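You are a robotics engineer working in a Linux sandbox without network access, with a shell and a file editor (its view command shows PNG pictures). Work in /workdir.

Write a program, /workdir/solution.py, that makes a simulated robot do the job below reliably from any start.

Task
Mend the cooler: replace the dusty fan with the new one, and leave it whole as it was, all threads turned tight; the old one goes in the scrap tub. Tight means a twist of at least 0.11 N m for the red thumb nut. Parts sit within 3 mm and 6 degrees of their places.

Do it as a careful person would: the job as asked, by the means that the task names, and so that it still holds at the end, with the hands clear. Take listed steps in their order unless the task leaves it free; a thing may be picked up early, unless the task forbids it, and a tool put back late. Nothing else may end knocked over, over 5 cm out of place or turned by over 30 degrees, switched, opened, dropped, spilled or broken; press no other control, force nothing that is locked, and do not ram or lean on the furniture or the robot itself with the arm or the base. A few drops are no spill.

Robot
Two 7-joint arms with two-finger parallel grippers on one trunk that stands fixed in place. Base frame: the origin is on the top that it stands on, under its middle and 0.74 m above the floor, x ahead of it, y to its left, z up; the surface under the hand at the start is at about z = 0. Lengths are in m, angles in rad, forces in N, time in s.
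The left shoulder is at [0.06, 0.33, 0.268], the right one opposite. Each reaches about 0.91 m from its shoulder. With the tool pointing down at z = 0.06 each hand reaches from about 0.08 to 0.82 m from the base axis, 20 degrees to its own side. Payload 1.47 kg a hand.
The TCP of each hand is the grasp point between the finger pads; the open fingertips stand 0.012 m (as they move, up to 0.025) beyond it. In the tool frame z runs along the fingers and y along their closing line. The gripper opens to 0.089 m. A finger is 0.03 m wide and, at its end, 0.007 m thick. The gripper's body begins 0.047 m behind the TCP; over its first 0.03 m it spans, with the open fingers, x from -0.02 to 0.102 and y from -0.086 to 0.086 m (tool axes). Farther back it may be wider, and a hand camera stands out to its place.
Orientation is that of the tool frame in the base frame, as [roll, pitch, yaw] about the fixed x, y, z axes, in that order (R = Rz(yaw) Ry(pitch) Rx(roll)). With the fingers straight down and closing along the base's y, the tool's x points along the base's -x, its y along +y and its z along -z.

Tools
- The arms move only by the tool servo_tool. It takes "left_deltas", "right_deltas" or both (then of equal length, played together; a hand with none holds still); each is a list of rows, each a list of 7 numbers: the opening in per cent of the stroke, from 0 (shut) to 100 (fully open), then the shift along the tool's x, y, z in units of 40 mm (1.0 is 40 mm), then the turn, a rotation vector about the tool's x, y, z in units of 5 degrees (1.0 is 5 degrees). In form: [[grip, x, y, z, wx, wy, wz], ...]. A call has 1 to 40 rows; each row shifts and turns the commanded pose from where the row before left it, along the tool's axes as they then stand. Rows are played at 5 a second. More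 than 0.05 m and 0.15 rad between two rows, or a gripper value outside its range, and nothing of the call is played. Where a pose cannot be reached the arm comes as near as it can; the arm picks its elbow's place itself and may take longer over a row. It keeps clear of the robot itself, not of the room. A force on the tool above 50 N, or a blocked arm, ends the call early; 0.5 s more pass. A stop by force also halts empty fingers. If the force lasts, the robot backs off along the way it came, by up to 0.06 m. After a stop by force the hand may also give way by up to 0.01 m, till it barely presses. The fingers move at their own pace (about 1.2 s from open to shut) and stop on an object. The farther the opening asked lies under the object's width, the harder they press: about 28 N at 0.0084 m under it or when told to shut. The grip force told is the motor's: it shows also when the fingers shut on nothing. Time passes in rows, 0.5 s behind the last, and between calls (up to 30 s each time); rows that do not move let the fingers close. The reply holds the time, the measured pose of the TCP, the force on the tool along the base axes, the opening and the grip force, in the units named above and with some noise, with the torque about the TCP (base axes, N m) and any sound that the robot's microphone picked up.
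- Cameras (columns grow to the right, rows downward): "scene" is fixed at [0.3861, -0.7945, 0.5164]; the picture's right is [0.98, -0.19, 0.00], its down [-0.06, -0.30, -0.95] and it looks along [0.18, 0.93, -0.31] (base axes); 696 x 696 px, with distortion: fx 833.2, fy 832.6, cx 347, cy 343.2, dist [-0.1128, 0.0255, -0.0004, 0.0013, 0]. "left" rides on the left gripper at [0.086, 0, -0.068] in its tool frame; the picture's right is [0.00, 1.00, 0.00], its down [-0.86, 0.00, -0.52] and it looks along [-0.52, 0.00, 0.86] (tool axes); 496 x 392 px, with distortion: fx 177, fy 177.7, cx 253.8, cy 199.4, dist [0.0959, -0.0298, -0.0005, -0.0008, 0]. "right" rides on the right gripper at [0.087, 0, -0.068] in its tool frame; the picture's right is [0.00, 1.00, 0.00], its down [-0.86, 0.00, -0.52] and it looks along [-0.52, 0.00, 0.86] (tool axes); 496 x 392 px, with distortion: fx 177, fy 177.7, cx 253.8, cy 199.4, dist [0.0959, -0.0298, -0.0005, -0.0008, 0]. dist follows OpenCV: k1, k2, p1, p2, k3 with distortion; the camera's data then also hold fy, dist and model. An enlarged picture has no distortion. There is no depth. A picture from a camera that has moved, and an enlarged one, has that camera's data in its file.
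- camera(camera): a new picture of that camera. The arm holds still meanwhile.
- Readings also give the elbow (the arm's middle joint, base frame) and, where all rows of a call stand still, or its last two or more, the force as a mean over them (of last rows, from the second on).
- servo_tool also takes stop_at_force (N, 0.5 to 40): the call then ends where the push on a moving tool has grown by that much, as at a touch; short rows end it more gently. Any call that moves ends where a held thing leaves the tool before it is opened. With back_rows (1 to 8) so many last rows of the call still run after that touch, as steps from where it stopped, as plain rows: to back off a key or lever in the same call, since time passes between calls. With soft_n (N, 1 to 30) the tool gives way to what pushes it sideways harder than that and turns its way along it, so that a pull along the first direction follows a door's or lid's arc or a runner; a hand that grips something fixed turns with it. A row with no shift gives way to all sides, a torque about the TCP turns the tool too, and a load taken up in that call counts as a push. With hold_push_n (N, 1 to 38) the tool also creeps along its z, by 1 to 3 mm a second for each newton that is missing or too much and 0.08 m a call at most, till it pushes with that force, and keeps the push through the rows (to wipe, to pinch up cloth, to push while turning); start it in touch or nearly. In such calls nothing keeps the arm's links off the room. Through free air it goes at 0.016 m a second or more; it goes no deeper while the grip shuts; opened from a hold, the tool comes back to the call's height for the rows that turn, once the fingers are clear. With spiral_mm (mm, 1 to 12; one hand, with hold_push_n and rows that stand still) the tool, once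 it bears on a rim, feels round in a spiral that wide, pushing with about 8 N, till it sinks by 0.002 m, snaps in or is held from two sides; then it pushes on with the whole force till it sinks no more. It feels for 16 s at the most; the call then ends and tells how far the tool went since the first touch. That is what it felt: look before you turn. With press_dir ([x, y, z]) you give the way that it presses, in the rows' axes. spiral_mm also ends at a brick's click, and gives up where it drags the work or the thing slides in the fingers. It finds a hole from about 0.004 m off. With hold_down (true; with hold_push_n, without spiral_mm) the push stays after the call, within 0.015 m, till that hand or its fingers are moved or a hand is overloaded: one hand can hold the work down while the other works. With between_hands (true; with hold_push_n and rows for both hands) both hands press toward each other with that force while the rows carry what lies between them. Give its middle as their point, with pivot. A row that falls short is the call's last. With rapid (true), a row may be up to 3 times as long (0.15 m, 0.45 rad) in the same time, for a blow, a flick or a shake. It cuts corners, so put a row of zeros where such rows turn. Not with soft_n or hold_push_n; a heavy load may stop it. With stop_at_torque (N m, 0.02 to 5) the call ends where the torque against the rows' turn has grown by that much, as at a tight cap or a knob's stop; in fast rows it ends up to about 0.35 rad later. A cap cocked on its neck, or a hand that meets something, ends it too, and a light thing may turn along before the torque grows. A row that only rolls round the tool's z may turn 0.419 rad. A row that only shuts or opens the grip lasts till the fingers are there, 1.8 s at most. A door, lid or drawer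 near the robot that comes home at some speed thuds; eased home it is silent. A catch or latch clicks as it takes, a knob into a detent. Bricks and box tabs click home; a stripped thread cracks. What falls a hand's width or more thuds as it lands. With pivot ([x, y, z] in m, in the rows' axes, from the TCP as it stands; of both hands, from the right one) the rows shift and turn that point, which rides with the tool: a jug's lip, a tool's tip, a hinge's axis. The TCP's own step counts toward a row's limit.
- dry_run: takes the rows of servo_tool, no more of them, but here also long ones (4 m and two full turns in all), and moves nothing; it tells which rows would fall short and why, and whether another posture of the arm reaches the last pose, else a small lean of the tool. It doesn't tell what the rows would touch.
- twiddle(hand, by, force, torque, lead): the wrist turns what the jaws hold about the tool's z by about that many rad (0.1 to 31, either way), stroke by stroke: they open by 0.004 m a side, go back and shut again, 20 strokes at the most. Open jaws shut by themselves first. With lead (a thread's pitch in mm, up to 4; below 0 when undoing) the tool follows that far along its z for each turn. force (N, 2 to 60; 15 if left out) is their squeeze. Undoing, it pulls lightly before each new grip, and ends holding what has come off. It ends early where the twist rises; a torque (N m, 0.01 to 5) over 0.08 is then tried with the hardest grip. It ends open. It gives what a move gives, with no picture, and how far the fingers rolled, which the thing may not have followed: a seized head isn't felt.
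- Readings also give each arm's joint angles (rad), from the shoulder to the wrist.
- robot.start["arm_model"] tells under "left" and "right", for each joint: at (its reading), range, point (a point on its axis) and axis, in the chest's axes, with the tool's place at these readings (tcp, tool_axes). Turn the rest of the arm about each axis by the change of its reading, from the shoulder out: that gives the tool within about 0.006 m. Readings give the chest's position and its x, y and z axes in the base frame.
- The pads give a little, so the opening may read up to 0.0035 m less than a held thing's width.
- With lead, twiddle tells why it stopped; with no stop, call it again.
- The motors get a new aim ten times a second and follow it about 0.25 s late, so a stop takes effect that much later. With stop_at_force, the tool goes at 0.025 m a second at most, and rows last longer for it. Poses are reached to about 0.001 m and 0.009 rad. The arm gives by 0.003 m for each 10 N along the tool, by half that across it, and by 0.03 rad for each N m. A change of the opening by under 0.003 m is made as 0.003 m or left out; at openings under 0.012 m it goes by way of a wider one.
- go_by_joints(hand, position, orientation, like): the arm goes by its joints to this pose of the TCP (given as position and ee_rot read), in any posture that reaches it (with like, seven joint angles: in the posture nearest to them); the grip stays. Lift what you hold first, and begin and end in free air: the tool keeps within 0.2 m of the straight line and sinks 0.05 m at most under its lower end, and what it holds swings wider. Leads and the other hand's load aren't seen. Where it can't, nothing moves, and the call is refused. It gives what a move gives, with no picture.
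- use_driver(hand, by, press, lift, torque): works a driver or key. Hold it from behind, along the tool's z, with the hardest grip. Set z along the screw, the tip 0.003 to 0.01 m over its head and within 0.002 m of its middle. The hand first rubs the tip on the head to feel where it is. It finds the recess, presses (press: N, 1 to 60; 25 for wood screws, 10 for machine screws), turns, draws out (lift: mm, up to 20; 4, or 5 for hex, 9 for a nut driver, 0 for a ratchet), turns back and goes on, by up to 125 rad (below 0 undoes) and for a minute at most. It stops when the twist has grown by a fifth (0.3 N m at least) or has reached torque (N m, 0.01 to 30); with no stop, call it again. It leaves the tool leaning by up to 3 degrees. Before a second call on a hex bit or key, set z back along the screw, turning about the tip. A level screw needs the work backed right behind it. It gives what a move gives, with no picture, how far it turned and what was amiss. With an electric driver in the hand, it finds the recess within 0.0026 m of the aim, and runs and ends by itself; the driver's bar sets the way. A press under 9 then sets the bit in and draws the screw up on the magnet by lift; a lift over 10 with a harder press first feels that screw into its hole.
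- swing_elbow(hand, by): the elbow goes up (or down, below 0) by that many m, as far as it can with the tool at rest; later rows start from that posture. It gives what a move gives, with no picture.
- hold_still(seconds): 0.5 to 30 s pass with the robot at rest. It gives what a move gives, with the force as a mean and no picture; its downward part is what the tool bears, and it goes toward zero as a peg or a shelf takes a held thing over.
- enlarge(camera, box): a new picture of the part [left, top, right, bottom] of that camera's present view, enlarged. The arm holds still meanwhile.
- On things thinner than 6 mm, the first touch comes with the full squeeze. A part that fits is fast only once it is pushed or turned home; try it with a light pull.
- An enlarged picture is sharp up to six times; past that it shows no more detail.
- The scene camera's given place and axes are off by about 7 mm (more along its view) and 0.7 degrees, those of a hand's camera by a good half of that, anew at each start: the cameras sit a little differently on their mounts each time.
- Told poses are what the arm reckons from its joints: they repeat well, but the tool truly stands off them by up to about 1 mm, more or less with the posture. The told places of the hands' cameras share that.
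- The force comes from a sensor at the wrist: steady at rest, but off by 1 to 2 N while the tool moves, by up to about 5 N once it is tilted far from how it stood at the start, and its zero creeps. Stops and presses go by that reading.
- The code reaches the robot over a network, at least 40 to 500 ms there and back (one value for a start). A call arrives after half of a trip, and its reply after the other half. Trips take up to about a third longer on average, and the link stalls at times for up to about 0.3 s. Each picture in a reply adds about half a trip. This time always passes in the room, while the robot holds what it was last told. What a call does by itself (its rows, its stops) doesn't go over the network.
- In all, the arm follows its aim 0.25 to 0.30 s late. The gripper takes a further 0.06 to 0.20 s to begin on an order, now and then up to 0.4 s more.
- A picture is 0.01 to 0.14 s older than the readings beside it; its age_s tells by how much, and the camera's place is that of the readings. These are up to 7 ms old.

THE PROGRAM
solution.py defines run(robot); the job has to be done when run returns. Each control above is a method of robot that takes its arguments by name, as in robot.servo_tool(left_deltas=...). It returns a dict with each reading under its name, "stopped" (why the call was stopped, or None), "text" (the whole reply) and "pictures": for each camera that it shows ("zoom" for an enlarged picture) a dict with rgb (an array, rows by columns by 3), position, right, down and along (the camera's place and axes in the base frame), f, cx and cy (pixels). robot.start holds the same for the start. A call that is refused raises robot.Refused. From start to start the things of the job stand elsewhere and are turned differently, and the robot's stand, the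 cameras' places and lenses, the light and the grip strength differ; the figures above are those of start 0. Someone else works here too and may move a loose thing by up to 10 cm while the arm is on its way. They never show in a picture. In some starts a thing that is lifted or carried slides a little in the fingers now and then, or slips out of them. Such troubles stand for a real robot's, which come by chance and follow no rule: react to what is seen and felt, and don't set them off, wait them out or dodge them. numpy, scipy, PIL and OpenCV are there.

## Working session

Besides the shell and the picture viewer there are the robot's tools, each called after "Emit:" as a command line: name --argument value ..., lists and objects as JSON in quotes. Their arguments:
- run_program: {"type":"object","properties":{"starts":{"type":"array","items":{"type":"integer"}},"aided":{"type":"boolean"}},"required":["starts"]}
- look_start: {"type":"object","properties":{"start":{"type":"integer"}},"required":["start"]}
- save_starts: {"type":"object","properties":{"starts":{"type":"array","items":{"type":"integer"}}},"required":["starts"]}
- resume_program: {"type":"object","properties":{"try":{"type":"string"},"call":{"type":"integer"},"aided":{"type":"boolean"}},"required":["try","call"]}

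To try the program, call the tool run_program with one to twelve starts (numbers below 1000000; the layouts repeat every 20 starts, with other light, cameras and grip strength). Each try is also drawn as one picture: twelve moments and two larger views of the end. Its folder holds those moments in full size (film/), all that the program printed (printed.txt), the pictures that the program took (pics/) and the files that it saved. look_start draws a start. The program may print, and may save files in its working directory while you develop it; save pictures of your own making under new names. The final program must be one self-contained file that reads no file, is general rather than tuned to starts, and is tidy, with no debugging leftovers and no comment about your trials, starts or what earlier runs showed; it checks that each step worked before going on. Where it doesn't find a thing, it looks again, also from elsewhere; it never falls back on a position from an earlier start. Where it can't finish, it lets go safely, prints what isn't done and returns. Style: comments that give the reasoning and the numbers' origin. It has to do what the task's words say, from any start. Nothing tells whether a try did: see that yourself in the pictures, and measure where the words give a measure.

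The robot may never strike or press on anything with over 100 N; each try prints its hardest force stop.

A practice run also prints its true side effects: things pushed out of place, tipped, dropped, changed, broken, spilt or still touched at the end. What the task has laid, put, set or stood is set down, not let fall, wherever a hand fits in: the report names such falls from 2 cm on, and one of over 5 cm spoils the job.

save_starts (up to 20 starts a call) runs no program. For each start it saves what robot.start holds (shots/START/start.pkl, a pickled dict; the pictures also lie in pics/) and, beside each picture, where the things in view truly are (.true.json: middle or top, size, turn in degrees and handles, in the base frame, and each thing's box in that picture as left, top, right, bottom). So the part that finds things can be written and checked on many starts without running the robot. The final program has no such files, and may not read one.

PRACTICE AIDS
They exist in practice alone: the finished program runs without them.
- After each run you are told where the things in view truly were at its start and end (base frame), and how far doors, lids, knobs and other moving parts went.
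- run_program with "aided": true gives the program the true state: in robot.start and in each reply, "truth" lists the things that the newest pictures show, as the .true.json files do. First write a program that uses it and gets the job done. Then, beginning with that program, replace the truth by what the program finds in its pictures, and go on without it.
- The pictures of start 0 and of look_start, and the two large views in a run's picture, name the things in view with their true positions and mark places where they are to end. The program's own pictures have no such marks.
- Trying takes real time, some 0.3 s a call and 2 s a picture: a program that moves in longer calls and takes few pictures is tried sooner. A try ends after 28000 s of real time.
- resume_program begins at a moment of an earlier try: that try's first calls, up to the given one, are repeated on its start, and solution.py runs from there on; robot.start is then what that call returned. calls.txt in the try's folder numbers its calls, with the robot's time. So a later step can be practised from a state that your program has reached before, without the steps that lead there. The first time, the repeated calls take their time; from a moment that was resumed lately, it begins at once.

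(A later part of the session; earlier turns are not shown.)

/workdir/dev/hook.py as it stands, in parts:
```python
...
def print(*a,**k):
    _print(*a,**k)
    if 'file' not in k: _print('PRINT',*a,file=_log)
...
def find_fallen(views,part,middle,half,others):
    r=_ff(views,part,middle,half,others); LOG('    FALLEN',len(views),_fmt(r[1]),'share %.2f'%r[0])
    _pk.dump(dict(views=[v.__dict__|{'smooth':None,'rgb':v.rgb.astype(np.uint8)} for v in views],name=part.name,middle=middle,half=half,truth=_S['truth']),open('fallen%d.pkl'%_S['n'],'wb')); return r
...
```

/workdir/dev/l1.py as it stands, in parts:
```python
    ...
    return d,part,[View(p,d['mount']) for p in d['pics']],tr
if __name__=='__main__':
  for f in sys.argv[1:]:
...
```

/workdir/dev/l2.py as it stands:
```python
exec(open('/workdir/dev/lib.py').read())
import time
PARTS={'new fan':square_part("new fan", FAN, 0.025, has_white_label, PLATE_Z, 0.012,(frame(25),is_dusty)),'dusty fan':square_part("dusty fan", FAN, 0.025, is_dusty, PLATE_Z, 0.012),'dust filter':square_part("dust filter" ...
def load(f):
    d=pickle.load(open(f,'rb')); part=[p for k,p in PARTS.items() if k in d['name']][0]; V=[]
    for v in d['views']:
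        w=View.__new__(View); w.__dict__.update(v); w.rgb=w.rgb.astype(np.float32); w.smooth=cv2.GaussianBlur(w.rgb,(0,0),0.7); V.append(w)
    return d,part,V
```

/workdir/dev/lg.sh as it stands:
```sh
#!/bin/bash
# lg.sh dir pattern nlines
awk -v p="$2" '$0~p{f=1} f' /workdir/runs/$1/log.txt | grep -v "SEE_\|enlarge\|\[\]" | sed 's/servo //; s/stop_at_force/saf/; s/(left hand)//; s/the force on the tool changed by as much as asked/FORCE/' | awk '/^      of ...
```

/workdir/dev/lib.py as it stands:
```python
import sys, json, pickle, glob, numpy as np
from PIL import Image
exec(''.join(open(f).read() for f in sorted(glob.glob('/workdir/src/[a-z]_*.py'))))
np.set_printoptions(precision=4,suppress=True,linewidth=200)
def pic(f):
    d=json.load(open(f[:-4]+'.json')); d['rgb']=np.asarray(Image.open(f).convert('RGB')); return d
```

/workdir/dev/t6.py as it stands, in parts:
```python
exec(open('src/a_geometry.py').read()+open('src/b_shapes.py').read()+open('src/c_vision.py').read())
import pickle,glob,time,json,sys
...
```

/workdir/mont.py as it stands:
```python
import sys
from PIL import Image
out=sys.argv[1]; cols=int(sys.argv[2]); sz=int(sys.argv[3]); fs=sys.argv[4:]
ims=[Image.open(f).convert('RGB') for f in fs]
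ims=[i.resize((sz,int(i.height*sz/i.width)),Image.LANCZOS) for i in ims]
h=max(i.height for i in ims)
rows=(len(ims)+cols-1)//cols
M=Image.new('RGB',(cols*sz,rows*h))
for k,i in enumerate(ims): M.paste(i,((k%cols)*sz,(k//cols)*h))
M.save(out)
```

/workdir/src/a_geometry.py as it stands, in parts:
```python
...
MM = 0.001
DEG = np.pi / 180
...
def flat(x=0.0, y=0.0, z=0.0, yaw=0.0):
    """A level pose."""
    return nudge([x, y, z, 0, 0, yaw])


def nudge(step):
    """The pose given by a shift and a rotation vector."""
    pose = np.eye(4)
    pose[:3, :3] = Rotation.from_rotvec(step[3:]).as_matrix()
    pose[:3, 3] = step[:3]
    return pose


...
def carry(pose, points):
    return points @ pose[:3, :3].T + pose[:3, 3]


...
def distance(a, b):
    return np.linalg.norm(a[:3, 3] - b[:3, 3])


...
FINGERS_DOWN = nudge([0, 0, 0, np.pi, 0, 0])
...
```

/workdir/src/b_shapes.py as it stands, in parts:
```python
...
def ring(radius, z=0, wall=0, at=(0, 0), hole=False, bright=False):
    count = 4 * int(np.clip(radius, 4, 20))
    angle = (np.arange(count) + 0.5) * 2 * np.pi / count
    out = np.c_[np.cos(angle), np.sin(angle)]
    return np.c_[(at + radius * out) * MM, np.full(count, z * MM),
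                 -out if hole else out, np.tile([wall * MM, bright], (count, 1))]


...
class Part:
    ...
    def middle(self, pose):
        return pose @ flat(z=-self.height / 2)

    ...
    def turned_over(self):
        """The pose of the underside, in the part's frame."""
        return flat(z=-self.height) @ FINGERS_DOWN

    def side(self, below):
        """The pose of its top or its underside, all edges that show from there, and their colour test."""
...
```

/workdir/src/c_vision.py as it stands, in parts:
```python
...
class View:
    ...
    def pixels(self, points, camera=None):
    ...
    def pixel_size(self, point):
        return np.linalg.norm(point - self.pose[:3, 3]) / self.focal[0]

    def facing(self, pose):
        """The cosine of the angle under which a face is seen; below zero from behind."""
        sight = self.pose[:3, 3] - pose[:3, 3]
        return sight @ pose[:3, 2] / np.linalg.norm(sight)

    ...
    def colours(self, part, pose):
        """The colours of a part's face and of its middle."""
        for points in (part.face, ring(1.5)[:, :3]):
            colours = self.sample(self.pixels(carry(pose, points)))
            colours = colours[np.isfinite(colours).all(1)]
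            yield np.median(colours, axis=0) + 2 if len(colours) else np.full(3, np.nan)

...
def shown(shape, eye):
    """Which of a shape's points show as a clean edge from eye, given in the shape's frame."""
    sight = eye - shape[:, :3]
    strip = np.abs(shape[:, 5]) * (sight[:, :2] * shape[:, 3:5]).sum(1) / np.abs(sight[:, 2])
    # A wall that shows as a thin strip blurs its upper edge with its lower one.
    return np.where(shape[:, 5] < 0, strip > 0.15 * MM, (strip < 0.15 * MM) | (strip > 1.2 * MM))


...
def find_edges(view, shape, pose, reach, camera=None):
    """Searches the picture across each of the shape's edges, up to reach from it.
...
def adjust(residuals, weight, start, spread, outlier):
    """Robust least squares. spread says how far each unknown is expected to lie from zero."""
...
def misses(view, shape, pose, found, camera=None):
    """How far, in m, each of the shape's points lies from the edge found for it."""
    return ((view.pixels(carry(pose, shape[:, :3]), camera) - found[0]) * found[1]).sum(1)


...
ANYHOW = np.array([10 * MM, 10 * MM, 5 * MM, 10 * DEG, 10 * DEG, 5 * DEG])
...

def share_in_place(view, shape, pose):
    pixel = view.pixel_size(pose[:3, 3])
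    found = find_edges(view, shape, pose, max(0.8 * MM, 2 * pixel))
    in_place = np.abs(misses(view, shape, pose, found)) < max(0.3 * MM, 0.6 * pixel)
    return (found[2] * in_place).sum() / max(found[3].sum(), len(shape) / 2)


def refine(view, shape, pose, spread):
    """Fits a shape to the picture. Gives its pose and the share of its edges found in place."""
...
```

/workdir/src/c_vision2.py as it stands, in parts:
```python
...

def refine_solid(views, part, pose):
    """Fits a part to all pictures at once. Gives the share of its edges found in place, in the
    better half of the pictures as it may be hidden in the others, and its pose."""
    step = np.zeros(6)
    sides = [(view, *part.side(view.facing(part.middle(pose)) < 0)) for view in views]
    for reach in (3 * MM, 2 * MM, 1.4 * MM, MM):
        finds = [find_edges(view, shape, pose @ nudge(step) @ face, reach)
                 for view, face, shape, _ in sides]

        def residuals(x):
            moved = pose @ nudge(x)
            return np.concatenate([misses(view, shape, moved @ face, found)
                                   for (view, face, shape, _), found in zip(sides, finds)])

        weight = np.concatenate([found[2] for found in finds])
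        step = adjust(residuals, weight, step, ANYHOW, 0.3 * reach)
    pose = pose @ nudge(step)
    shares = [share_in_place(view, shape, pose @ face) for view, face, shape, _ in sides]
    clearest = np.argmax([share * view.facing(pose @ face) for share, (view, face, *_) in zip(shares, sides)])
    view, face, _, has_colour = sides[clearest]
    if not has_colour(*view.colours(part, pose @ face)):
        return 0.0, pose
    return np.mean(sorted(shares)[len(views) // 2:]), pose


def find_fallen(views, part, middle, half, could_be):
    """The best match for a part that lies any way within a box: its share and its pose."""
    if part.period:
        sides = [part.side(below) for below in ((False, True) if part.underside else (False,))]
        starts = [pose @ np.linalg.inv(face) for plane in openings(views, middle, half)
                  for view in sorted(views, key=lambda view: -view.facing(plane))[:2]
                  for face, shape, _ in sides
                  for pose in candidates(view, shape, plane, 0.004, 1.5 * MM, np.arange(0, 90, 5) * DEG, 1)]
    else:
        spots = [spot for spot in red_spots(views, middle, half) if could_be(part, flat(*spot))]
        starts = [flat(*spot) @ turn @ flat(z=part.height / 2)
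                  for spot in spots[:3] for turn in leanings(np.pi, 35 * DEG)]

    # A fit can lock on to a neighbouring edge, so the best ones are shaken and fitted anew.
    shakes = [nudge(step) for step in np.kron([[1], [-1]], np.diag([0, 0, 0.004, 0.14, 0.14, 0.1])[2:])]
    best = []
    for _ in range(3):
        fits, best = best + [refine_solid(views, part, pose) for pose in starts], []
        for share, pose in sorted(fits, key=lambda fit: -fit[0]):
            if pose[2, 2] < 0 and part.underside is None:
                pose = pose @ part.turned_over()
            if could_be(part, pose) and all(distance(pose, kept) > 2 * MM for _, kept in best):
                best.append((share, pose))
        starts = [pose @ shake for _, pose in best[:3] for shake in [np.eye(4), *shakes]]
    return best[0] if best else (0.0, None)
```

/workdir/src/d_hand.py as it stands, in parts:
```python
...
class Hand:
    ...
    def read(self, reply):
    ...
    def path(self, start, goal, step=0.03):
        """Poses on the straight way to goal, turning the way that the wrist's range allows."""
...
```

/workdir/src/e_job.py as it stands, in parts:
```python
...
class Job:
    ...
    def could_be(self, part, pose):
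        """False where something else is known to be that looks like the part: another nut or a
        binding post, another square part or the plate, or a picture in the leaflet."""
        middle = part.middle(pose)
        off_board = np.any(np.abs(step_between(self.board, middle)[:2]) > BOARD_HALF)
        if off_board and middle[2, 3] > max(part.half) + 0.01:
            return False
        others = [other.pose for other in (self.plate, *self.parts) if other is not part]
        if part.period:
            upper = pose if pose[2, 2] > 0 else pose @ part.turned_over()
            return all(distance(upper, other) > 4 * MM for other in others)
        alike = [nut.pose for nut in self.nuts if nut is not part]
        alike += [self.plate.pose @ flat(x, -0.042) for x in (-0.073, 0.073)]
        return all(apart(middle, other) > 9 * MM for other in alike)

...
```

View /workdir/view/m.png

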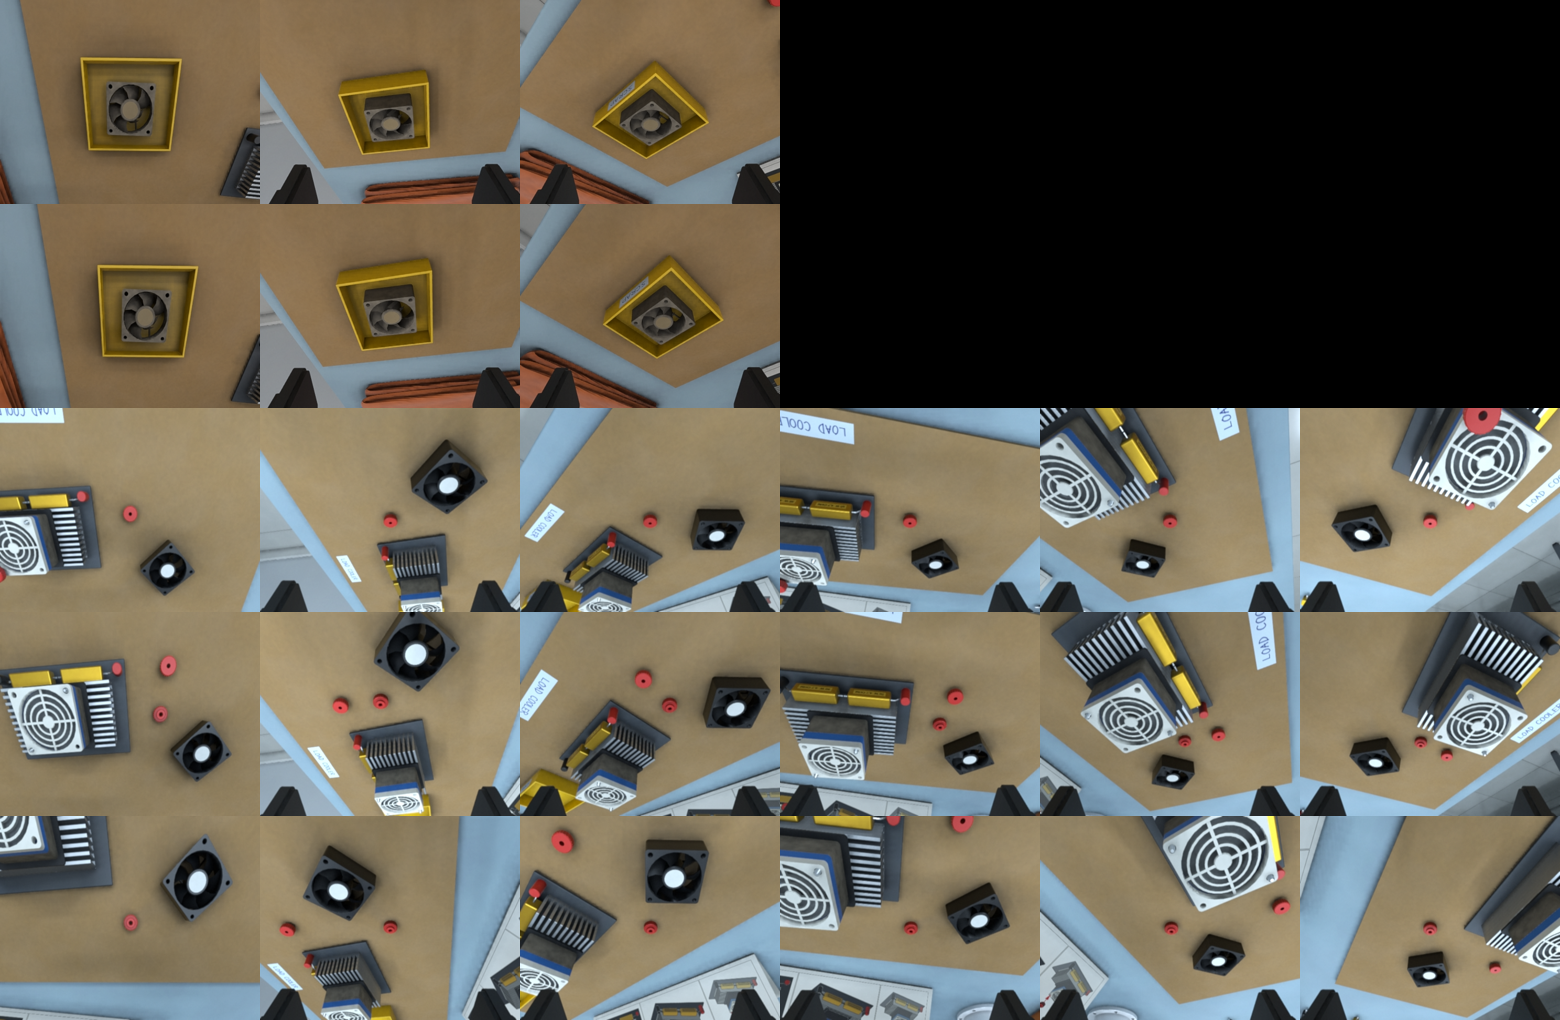

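```bash
cd /workdir; dev/lg.sh 032_start9 "#257 " 8 200; cat > /workdir/solution.py <<'E'
import numpy as np
def run(robot):
    r=robot.hold_still(seconds=0.5)
    print(r['left_elbow'],np.degrees(r['left_joint angles']).round(),r['left_position'])
    robot.camera(camera='scene'); robot.camera(camera='right')
    r=robot.dry_run(left_deltas=[[100,5,0,0,0,0,0]]); print({k:v for k,v in r.items() if k!='pictures'})
    r=robot.dry_run(left_deltas=[[100,25,0,0,0,0,0]]); print({k:v for k,v in r.items() if k!='pictures'})
E
```

```text
  #257 t779 n9  p=[0.527, 0.0919, 0.185] r=[-179.9   15.    20.1] F=[0.8, -0.3, 0.4] Mz=-0.03 w=0.0888 g=0.0 J=[17  7  8 75 41]  off [-0.8 -0.   0.6] [ 0.1 -0.  -0.1]
  #259 t782 n9  p=[0.4632, 0.1513, 0.1845] r=[-179.9   14.8   75.2] F=[1.1, -0.8, 0.1] Mz=-0.04 w=0.0888 g=0.0 J=[15  2 18 55 82]  off [-0.1  0.3  0.1] [ 0.   0.2 -0.2]
    FALLEN 6 (0.4928 0.1427 0.0279 y65.0 t45.7) share 0.21
  #261 t806 n20  p=[0.2806, 0.2222, 0.2375] r=[-179.7    0.4  -40.1] F=[0.9, -0.7, 0.0] Mz=-0.01 w=0.0888 g=0.0 J=[ 30  -3  -3  74 -11] stopped in row 20 : the arm was blocked (forearm on something ou
  #262 t810 n18  p=[0.2341, 0.1334, 0.1843] r=[-180.    14.9 -145. ] F=[1.0, -0.6, 0.0] Mz=0.04 w=0.0888 g=0.1 J=[ 61  -1 -17  64 -76]  off [ 0.   0.8 -0.1] [0.  0.1 0. ]
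  #264 t813 n9  p=[0.3113, 0.0925, 0.1841] r=[-180.    15.2  -90.1] F=[0.7, -0.2, 0.1] Mz=0.02 w=0.0888 g=0.1 J=[ 48   1 -10  68 -36]  off [-0.3  0.2 -0.3] [-0.  -0.2  0.1]
  #266 t816 n9  p=[0.3893, 0.1331, 0.1844] r=[-179.9   15.2  -35.3] F=[0.5, -0.2, 0.4] Mz=-0.01 w=0.0888 g=0.1 J=[37 -6 -1 72 -3]  off [ 0.2  0.5 -0. ] [ 0.2 -0.2  0.3]
```

Emit:
resume_program --try "032_start9" --call 261

```text
start 9: the program ran to its end; ended at 808 s after 5 calls; force stops 0; side effects: load fan old was dropped, not set down; picture: runs/033_start9/film.png
truly, at the start (base frame, m): dummy load middle [0.479, 0.32, 0.053], turned 38.0 degrees; new fan middle [0.479, 0.142, 0.021], turned 129.0 degrees; blue dust filter middle [0.477, 0.322, 0.082], turned 38.0 degrees; white finger guard middle [0.477, 0.322, 0.09], turned 38.0 degrees; red thumb nut middle [0.473, 0.287, 0.1], turned 38.0 degrees; red thumb nut middle [0.481, 0.357, 0.1], turned 38.0 degrees; dusty fan middle [0.477, 0.322, 0.066], turned 38.0 degrees; scrap tub top [0.713, 0.428, 0.012], turned 44.0 degrees; cooler leaflet middle [0.317, 0.527, 0.133], turned 44.0 degrees; cooler project board middle [0.552, 0.3, 0.004], turned 44.0 degrees; scrap tub middle [0.713, 0.428, 0.022], turned 44.0 degrees
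truly, at the end (base frame, m): dummy load middle [0.478, 0.32, 0.053], turned 38.0 degrees; new fan middle [0.479, 0.142, 0.021], turned 129.0 degrees; blue dust filter middle [0.564, 0.215, 0.013], turned 38.0 degrees; white finger guard middle [0.361, 0.129, 0.012], turned 39.0 degrees; red thumb nut middle [0.598, 0.283, 0.014], turned 29.0 degrees; red thumb nut middle [0.376, 0.215, 0.014], turned 29.0 degrees; dusty fan middle [0.712, 0.429, 0.025], turned 43.0 degrees; scrap tub top [0.713, 0.428, 0.012], turned 44.0 degrees; cooler leaflet middle [0.317, 0.527, 0.133], turned 44.0 degrees; yellow banana plug middle [0.14, 0.02, 0.007], turned 45.0 degrees; blue banana plug middle [0.079, 0.072, 0.007], turned 45.0 degrees; red banana plug middle [0.091, 0.027, 0.007], turned 45.0 degrees; black banana plug middle [0.041, 0.091, 0.007], turned 45.0 degrees; cooler project board middle [0.552, 0.3, 0.004], turned 44.0 degrees; bench voltmeter middle [-0.037, 0.164, 0.02], turned 45.0 degrees
[-0.0939, 0.4238, 0.5049] [ 30. -47.  -3. 153.  -3.  74. -11.] [0.2807, 0.2223, 0.2373]
{'stopped': None, 'text': 'every row is in reach', 'every row is in reach': ''}
{'stopped': None, 'text': 'left hand would fall short: row 1 (row 1: the arm is stretched; short by 0.554 m and 0.0 rad; no clear posture reaches the last pose from here)', 'left hand would fall short': 'row 1 (row 1: the arm is stretched; short by 0.554 m and 0.0 rad; no clear posture reaches the last pose from here)'}
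```

```bash
cd /workdir; ls runs/033_start9/pics | tail; python3 mont.py view/m.png 2 700 $(ls runs/033_start9/pics/*scene.png | tail -1) $(ls runs/033_start9/film/* | tail -1)
```

```text
291_scene.json
291_scene.png
292_right.json
292_right.png
```

View /workdir/view/m.png

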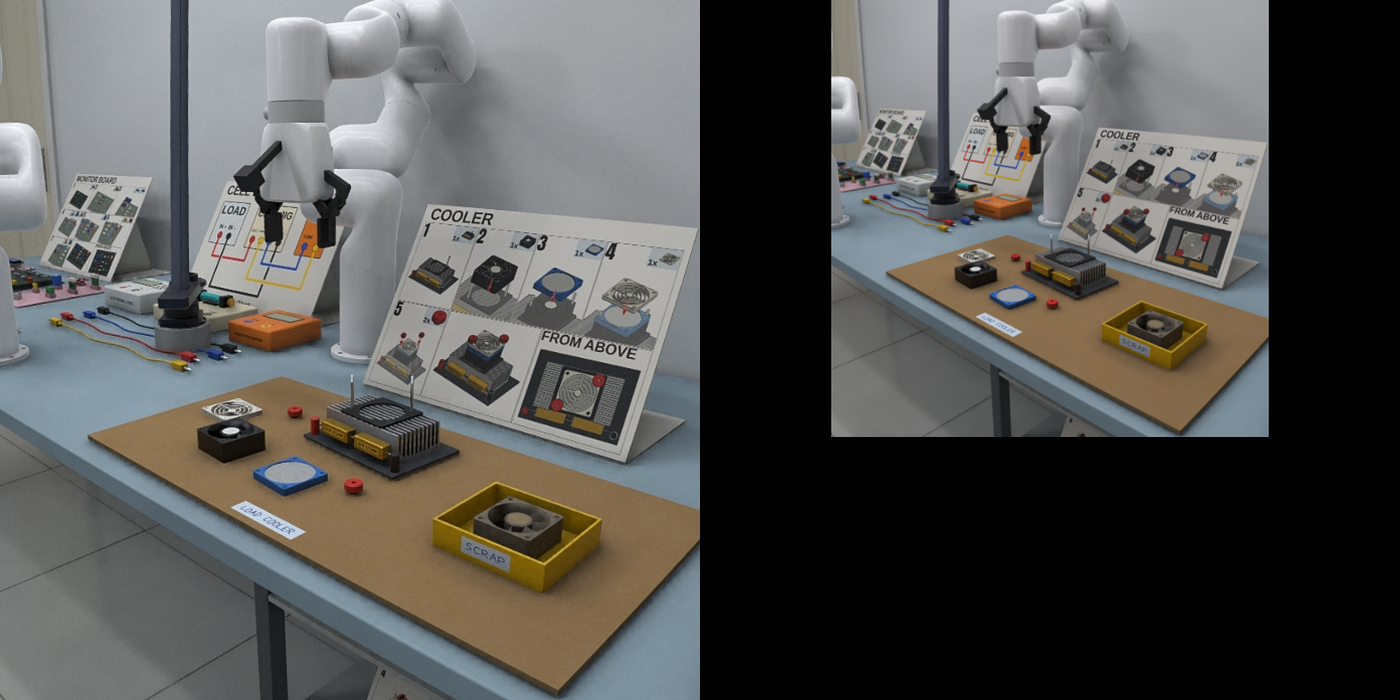

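```bash
cd /workdir; grep -H "^SEARCH" runs/*/log.txt | sed 's/.log.txt//; s/runs.//' | sort | uniq -c | awk '{printf "%s %s %s %s; ",$2,$3,$4,$1}'; echo; cat > dev/l3.py <<'E'
exec(open('/workdir/dev/l2.py').read())
def stand_in(d):
    T=[t for t in d['truth'] if 'centre' in t]
    return T
def cases(pat):
    for f in sorted(glob.glob(pat),key=lambda f:(f.split('fallen')[0],int(f.split('fallen')[1][:-4]))):
        d,part,V=load(f); key={'n':'nut'}.get(part.name,part.name.split()[-1] if 'fan' not in part.name else part.name)
        tr=[t for t in d['truth'] if key in t['name'] and 'centre' in t and np.linalg.norm(np.subtract(t['centre'],d['middle'])[:2])<0.11 and not (key=='nut' and t['centre'][2]>0.0995 and t['tilt']==0)]
        if not tr: continue
        t=min(tr,key=lambda t:np.linalg.norm(np.subtract(t['centre'],d['middle'])[:2]))
        yield f,d,part,V,t
if __name__=='__main__':
  for pat in sys.argv[1:]:
    for f,d,part,V,t in cases(pat):
        t0=time.time(); c=np.array(t['centre'])
        s,p=find_fallen(V,part,[*c[:2],0.06],(0.045,0.045,0.055),lambda part,pose:np.linalg.norm(pose[:3,3]-c)<(0.03 if part.period else 0.018))
        if p is None: print(f[14:],'None'); continue
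        e=np.linalg.norm(part.middle(p)[:3,3]-c)*1e3; tl=np.degrees(np.arccos(p[2,2])); dt=abs(tl-t['tilt']) if part.underside else min(abs(tl-t['tilt']),abs(180-tl-t['tilt']))
        print(f[18:-4].replace('/fallen',':'),d['name'].split()[-1],len(V),'%.2f e%.1f t%d/%d %.0fs'%(s,e,tl,t['tilt'],time.time()-t0),'BAD' if e>2.5 or dt>6 else '',end=' | ',flush=True)
E
python3 dev/l3.py '/workdir/runs/032_start5/fallen*' '/workdir/runs/031_start[123]/fallen*' > /tmp/o1 & python3 dev/l3.py '/workdir/runs/032_start[69]/fallen*' > /tmp/o2; wait; cat /tmp/o1; echo; cat /tmp/o2
```

```text
018_start11:SEARCH dust filter 1; 018_start11:SEARCH finger guard 1; 018_start2:SEARCH finger guard 1; 018_start3:SEARCH finger guard 1; 019_start11:SEARCH first thumb 1; 020_start100:SEARCH dusty fan 2; 020_start100:SEARCH first thumb 2; 020_start101:SEARCH dust filter 1; 020_start105:SEARCH dust filter 1; 020_start105:SEARCH second thumb 1; 020_start108:SEARCH second thumb 1; 020_start110:SEARCH dust filter 1; 020_start112:SEARCH dust filter 21; 022_start109:SEARCH finger guard 1; 022_start11:SEARCH finger guard 1; 024_start11:SEARCH dust filter 1; 025_start109:SEARCH finger guard 1; 029_start109:SEARCH dust filter 1; 029_start109:SEARCH first thumb 1; 029_start109:SEARCH second thumb 1; 031_start2:SEARCH scrap tub 1; 031_start3:SEARCH scrap tub 3; 032_start6:SEARCH dusty fan 1; 
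start5:50 nut 5 0.56 e1.1 t43/44 2s  | start5:76 nut 6 0.49 e1.2 t5/0 3s  | start5:90 nut 6 0.50 e1.1 t5/0 2s  | start5:135 nut 3 0.65 e1.6 t88/90 1s  | start5:157 nut 3 0.71 e2.0 t90/90 1s  | start5:181 nut 6 0.55 e2.0 t92/90 2s  | start5:194 nut 6 0.50 e1.8 t97/90 3s BAD | start5:224 nut 6 0.52 e0.7 t3/0 3s  | start5:236 nut 6 0.53 e0.8 t7/0 2s BAD | start5:259 nut 6 0.56 e3.0 t4/180 2s BAD | start5:282 nut 6 0.56 e4.9 t14/180 3s BAD | start5:303 nut 5 0.59 e1.3 t178/180 2s  | start5:315 nut 5 0.55 e3.9 t13/180 2s BAD | start5:343 nut 6 0.51 e0.6 t92/90 2s  | start5:371 nut 6 0.53 e0.9 t2/0 3s  | start5:383 nut 6 0.58 e1.7 t4/0 2s  | start5:511 guard 6 0.62 e1.1 t10/11 15s  | start5:533 guard 6 0.66 e1.4 t0/0 11s  | start1:62 nut 4 0.54 e1.4 t80/90 2s BAD | start2:67 nut 6 0.84 e0.8 t12/13 2s  | start2:93 nut 6 0.86 e0.7 t0/0 2s  | start2:133 guard 6 0.92 e0.6 t6/6 11s  | start2:156 guard 6 0.96 e0.7 t0/0 11s  | start2:195 filter 6 0.69 e0.3 t64/64 10s  | start2:220 filter 5 0.88 e1.2 t0/0 7s  | start3:67 nut 6 0.86 e0.7 t1/0 2s  | start3:79 nut 5 0.74 e0.8 t88/90 2s  | start3:108 nut 6 0.93 e0.4 t1/0 3s  | 
start6:69 nut 6 0.73 e1.4 t0/0 2s  | start6:107 guard 6 0.74 e2.1 t22/22 11s  | start6:132 guard 6 0.65 e1.7 t0/0 10s  | start6:189 fan 6 0.58 e1.7 t6/7 9s  | start6:212 fan 5 0.62 e2.2 t0/0 9s  | start6:239 fan 3 0.64 e2.7 t0/0 6s BAD | start6:283 fan 6 0.66 e1.8 t179/180 13s  | start6:295 fan 6 0.61 e2.0 t179/180 13s  | start6:320 fan 6 0.60 e2.1 t179/180 12s  | start6:352 fan 6 0.52 e1.5 t89/90 13s  | start6:364 fan 6 0.54 e1.2 t90/90 13s  | start6:394 fan 6 0.55 e2.3 t0/0 12s  | start6:406 fan 6 0.54 e2.4 t0/0 11s  | start6:447 filter 6 0.59 e1.9 t46/46 7s  | start6:473 filter 6 0.68 e1.9 t0/0 6s  | start9:122 fan 3 0.80 e0.6 t0/0 5s  | start9:134 fan 3 0.83 e0.7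 t0/0 5s  | start9:170 fan 3 0.72 e0.5 t0/0 5s  | start9:195 fan 3 0.79 e0.6 t0/0 5s  | 
```

```bash
cd /workdir; cat > /tmp/a.py <<'E'
exec(open('/workdir/dev/l3.py').read().split("if __name__")[0])
from PIL import ImageDraw
rows=[]
for pat,flip in (('032_start5/fallen282',1),('032_start5/fallen76',0),('031_start2/fallen93',0),('032_start5/fallen194',2)):
  for f,d,part,V,t in cases('/workdir/runs/'+pat+'.pkl'):
    c=np.array(t['centre']); P=flat(*c)@(FINGERS_DOWN if flip else np.eye(4))@flat(z=0.006)
    s,P2=refine_solid(V,part,P) if flip<2 else find_fallen(V,part,[*c[:2],0.06],(0.045,0.045,0.055),lambda part,pose:np.linalg.norm(pose[:3,3]-c)<0.018)
    print(pat,s,(part.middle(P2)[:3,3]-c)*1e3,P2[:3,2]); r=[]
    for v in V:
        q=v.pixels(c); K=7; x0,y0=(q-18).astype(int)
        im=Image.fromarray(v.rgb.astype(np.uint8)).crop((x0,y0,x0+37,y0+37)).resize((37*K,37*K),Image.BICUBIC); D=ImageDraw.Draw(im)
        face,shape,_=part.side(v.facing(part.middle(P2))<0); vis=shown(shape,carry(np.linalg.inv(P2@face),v.pose[:3,3]))
        for p in v.pixels(carry(P2@face,shape[vis,:3])):
            x,y=(p-[x0,y0]+0.5)*K; D.ellipse((x-1,y-1,x+1,y+1),fill=(0,255,255))
        r.append(im)
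    rows.append(r)
W=Image.new('RGB',(260*6,260*len(rows)))
for j,r in enumerate(rows):
    for i,m in enumerate(r): W.paste(m,(260*i,260*j))
W.save('/workdir/view/m.png')
for run in sorted(glob.glob('/workdir/runs/03[012]_*')+glob.glob('/workdir/runs/02[024]_*')):
    S=sorted(glob.glob(run+'/state*.pkl'),key=lambda f:int(f.split('state')[-1][:-4])); n=int(run.split('start')[1])
    J=glob.glob(f'/workdir/shots/{n%20}/pics/*scene.true.json')
    if len(S)<3 or not J: continue
    st=pickle.load(open(S[2],'rb')); T=json.load(open(J[0])); T=T if isinstance(T,list) else T.get('things',T)
    print(n,end=':')
    for a,b in (('new fan','new fan'),('scrap tub','scrap tub'),('finger guard','white finger guard')):
        t=[x for x in T if x['name']==b and 'centre' in x]
        if t: print(round(1e3*np.linalg.norm(st['poses'][a][:2,3]-t[0]['centre'][:2])),end=',')
    print(' ',end='')
E
python3 /tmp/a.py
```

```text
032_start5/fallen282 0.4496271555956309 [ 0.1043 -0.3145  0.486 ] [ 0.0268  0.0359 -0.999 ]
032_start5/fallen76 0.4228967667503524 [-0.2596  0.0458  0.5461] [-0.0126 -0.0218  0.9997]
031_start2/fallen93 0.8487214693289283 [ 0.0787 -0.7272 -0.1221] [ 0.0144 -0.0087  0.9999]
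032_start5/fallen194 0.49881317385995266 [-0.5102 -0.8868  1.5164] [-0.061   0.9897 -0.1295]
103:1,0,0, 109:4,4,1, 11:2,3,1, 114:2,1, 109:4,4,1, 1:6,5,1, 2:4,1, 3:1,2,1, 4:5,4,1, 1:6,5,1, 5:2,6,1, 6:7,1, 7:1,0,1, 8:3,2,0, 9:5,5,0, 
```

View /workdir/view/m.png

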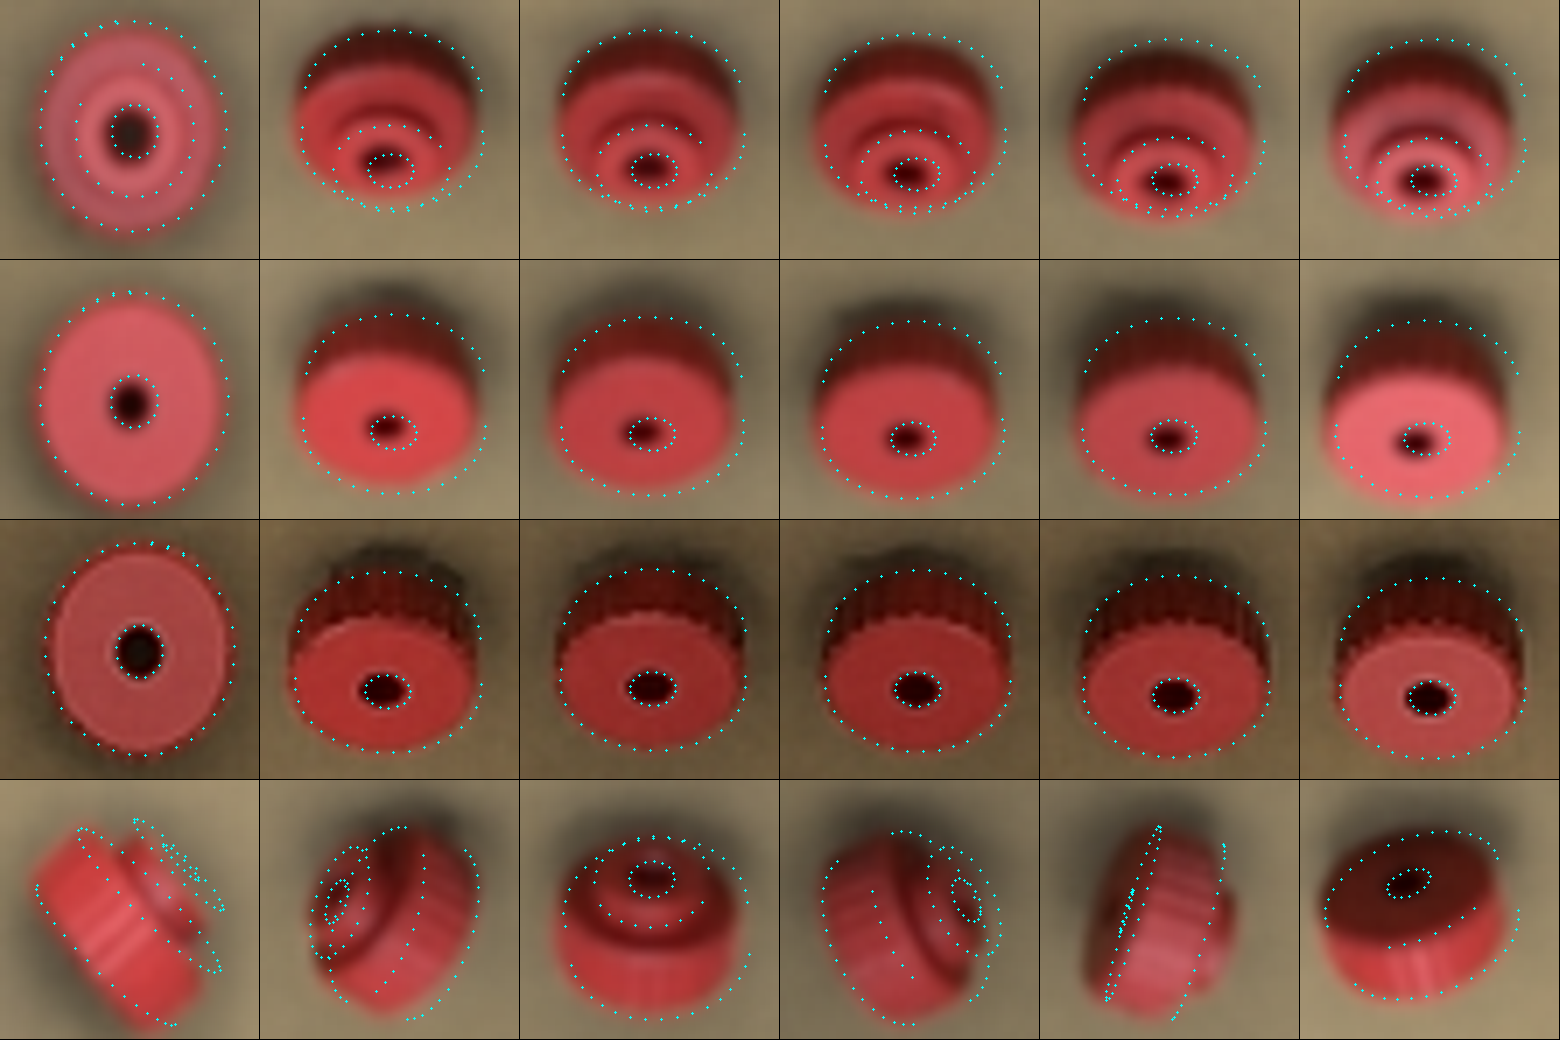

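```bash
cd /workdir; grep -B14 -A8 "^SEARCH dusty" runs/032_start6/log.txt | grep -v "^  #\|off" | cut -c1-200; for r in 020_start100 020_start101 020_start105 020_start108 020_start110 018_start2 018_start3; do echo $r; grep -B6 -A12 "^SEARCH" runs/$r/log.txt | grep "PRINT\|TRUTH\|^GRASP\|^SEARCH" | cut -c1-110 | head -6; done
```

```text
    FALLEN 5 (0.5423 0.4404 0.0320 y85.5 t0.3) share 0.62
   LOCATED dusty fan (0.5423 0.4404 0.0320 y85.5 t0.3) up 1.00 ERR [-0.7  1.5 -1.5] yaw 0.5 tilt 0 [([0.543, 0.439, 0.021], 0)]
SCRAP dusty fan
GRASP dusty fan 
    see dusty fan []
SEARCH dusty fan
    see dusty fan [0.65] (0.6019 0.4821 0.0320 y83.3 t0.0) ERR [-0.1  1.1 -1.5] yaw 0.3 tilt 0
   TRUTH dusty fan [([0.602, 0.481, 0.021], -7.0, 0)]
020_start100
SEARCH dusty fan
   TRUTH dusty fan [([0.501, 0.299, 0.066], 7.0, 0)]
PRINT Trying again: the hand did not get where it was sent (stopped in row 1 (left hand): the held thing left 
GRASP dusty fan 
SEARCH dusty fan
   TRUTH dusty fan [([0.501, 0.299, 0.066], 7.0, 0)]
020_start101
SEARCH dust filter
   TRUTH dust filter [([0.517, 0.111, 0.013], 62.0, 0)]
PRINT Trying again: the dust filter slipped out of the fingers.
GRASP dust filter 
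020_start105
SEARCH dust filter
   TRUTH dust filter [([0.567, 0.476, 0.013], 50.0, 0)]
SEARCH second thumb nut
   TRUTH second thumb nut [([0.561, 0.274, 0.1], -46.0, 0), ([0.457, 0.127, 0.014], 111.0, 0)]
020_start108
SEARCH second thumb nut
   TRUTH second thumb nut [([0.554, 0.196, 0.1], 161.0, 0), ([0.452, 0.172, 0.014], 105.0, 0)]
020_start110
SEARCH dust filter
   TRUTH dust filter [([0.29, 0.176, 0.013], 50.0, 0)]
018_start2
SEARCH finger guard
018_start3
SEARCH finger guard
```

```bash
cd /workdir; cat > /tmp/e.py <<'E'
import sys; sys.path.insert(0,'dev'); from ed import *
sub('src/c_vision.py',('''def share_in_place(view, shape, pose):
    pixel = view.pixel_size(pose[:3, 3])
    found = find_edges(view, shape, pose, max(0.8 * MM, 2 * pixel))
    in_place = np.abs(misses(view, shape, pose, found)) < max(0.3 * MM, 0.6 * pixel)
''','''def share_in_place(view, shape, pose, camera=None):
    pixel = view.pixel_size(pose[:3, 3])
    found = find_edges(view, shape, pose, max(0.8 * MM, 2 * pixel), camera)
    in_place = np.abs(misses(view, shape, pose, found, camera)) < max(0.3 * MM, 0.6 * pixel)
'''))
cut('src/c_vision2.py','def refine_solid(','def find_fallen(','''def refine_solid(views, part, pose):
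    """Fits a part to all pictures at once. Gives the share of its edges found in place, in the
    better half of the pictures as it may be hidden in the others, and its pose.

    From this far the camera's aim may be a millimetre off, so that is fitted along with it.
    """
    sides = [(view, *part.side(view.facing(part.middle(pose)) < 0)) for view in views]

    def for_each_view(function, x, *columns):
        moved, aim = pose @ nudge(x[:6]), nudge([0, 0, 0, *x[6:], 0])
        return [function(view, shape, moved @ face, *more, view.pose @ aim)
                for (view, face, shape, _), *more in zip(sides, *columns)]

    x = np.zeros(8)
    for reach in (3 * MM, 2 * MM, 1.4 * MM, MM):
        finds = for_each_view(find_edges, x, [reach] * len(views))
        x = adjust(lambda x: np.concatenate(for_each_view(misses, x, finds)),
                   np.concatenate([found[2] for found in finds]), x,
                   [*ANYHOW, 0.04 * DEG, 0.04 * DEG], 0.3 * reach)
    shares = np.array(for_each_view(share_in_place, x))
    pose = pose @ nudge(x[:6])
    clearest = np.argmax(shares * [view.facing(pose @ face) for view, face, *_ in sides])
    view, face, _, has_colour = sides[clearest]
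    if not has_colour(*view.colours(part, pose @ face)):
        return 0.0, pose
    return np.sort(shares)[len(views) // 2:].mean(), pose


''')
sub('src/e_job.py',('''        others = [other.pose for other in (self.plate, *self.parts) if other is not part]
        if part.period:
            upper = pose if pose[2, 2] > 0 else pose @ part.turned_over()
            return all(distance(upper, other) > 4 * MM for other in others)
        alike = [nut.pose for nut in self.nuts if nut is not part]
''','''        alike = [other.pose for other in self.parts if other is not part and other.period == part.period]
        if part.period:
            upper = pose if pose[2, 2] > 0 else pose @ part.turned_over()
            return all(distance(upper, other) > 4 * MM for other in [*alike, self.plate.pose])
'''))
E
python3 /tmp/e.py; python3 dev/l3.py '/workdir/runs/032_start5/fallen*' '/workdir/runs/031_start1/fallen*' > /tmp/o1 & 
cat > /tmp/b.py <<'E'
exec(open('/workdir/dev/l3.py').read().split("if __name__")[0])
# where the strong near-side edge of the knurl's face lies
for pat,flip in (('032_start5/fallen282',1),('032_start5/fallen259',1),('032_start5/fallen76',0),('031_start2/fallen93',0),('031_start3/fallen108',0),('032_start6/fallen69',0)):
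  for f,d,part,V,t in cases('/workdir/runs/'+pat+'.pkl'):
    c=np.array(t['centre']); P=flat(*c)@(FINGERS_DOWN if flip else np.eye(4))@flat(z=0.006)
    s,P2=refine_solid(V,part,P); E=[]
    for v in V[1:]:
        face,shape,_=part.side(bool(flip)); Q,_=refine(v,shape,P2@face,[1e-2]*3+[1e-4]*3); sh=ring(9.0,-4*flip,-7)
        fo=find_edges(v,sh,Q,1.5*MM); m=misses(v,sh,Q,fo)[fo[2]>0.5]; E.append(np.median(m)*1e3)
    print(pat,round(s,2),np.round(E,2))
E
python3 /tmp/b.py; wait; cat /tmp/o1
```

```text
032_start5/fallen282 0.67 [-0.97 -1.03 -1.06 -1.02 -0.63]
032_start5/fallen259 0.73 [-0.98 -0.84 -0.92 -1.05 -1.04]
032_start5/fallen76 0.63 [-1.14 -1.08 -0.64 -0.34 -0.09]
031_start2/fallen93 0.94 [-0.66 -0.83 -0.91 -0.7  -0.14]
031_start3/fallen108 0.89 [-0.89 -1.05 -0.98 -0.57 -0.12]
032_start6/fallen69 0.68 [-0.99 -1.   -0.76 -0.64 -0.51]
start5:50 nut 5 0.67 e0.8 t42/44 3s  | start5:76 nut 6 0.67 e1.1 t2/0 3s  | start5:90 nut 6 0.68 e0.8 t3/0 3s  | start5:135 nut 3 0.66 e1.5 t88/90 2s  | start5:157 nut 3 0.69 e1.9 t90/90 2s  | start5:181 nut 6 0.60 e1.0 t91/90 3s  | start5:194 nut 6 0.54 e1.1 t89/90 3s  | start5:224 nut 6 0.69 e0.7 t3/0 3s  | start5:236 nut 6 0.68 e0.6 t2/0 3s  | start5:259 nut 6 0.76 e0.9 t177/180 3s  | start5:282 nut 6 0.69 e1.2 t179/180 3s  | start5:303 nut 5 0.67 e0.9 t178/180 3s  | start5:315 nut 5 0.68 e0.6 t178/180 3s  | start5:343 nut 6 0.62 e0.6 t93/90 3s  | start5:371 nut 6 0.70 e1.2 t4/0 3s  | start5:383 nut 6 0.66 e1.0 t2/0 3s  | start5:511 guard 6 0.75 e1.4 t11/11 15s  | start5:533 guard 6 0.74 e1.2 t0/0 12s  | start1:62 nut 4 0.54 e5.8 t85/90 2s BAD | 
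```

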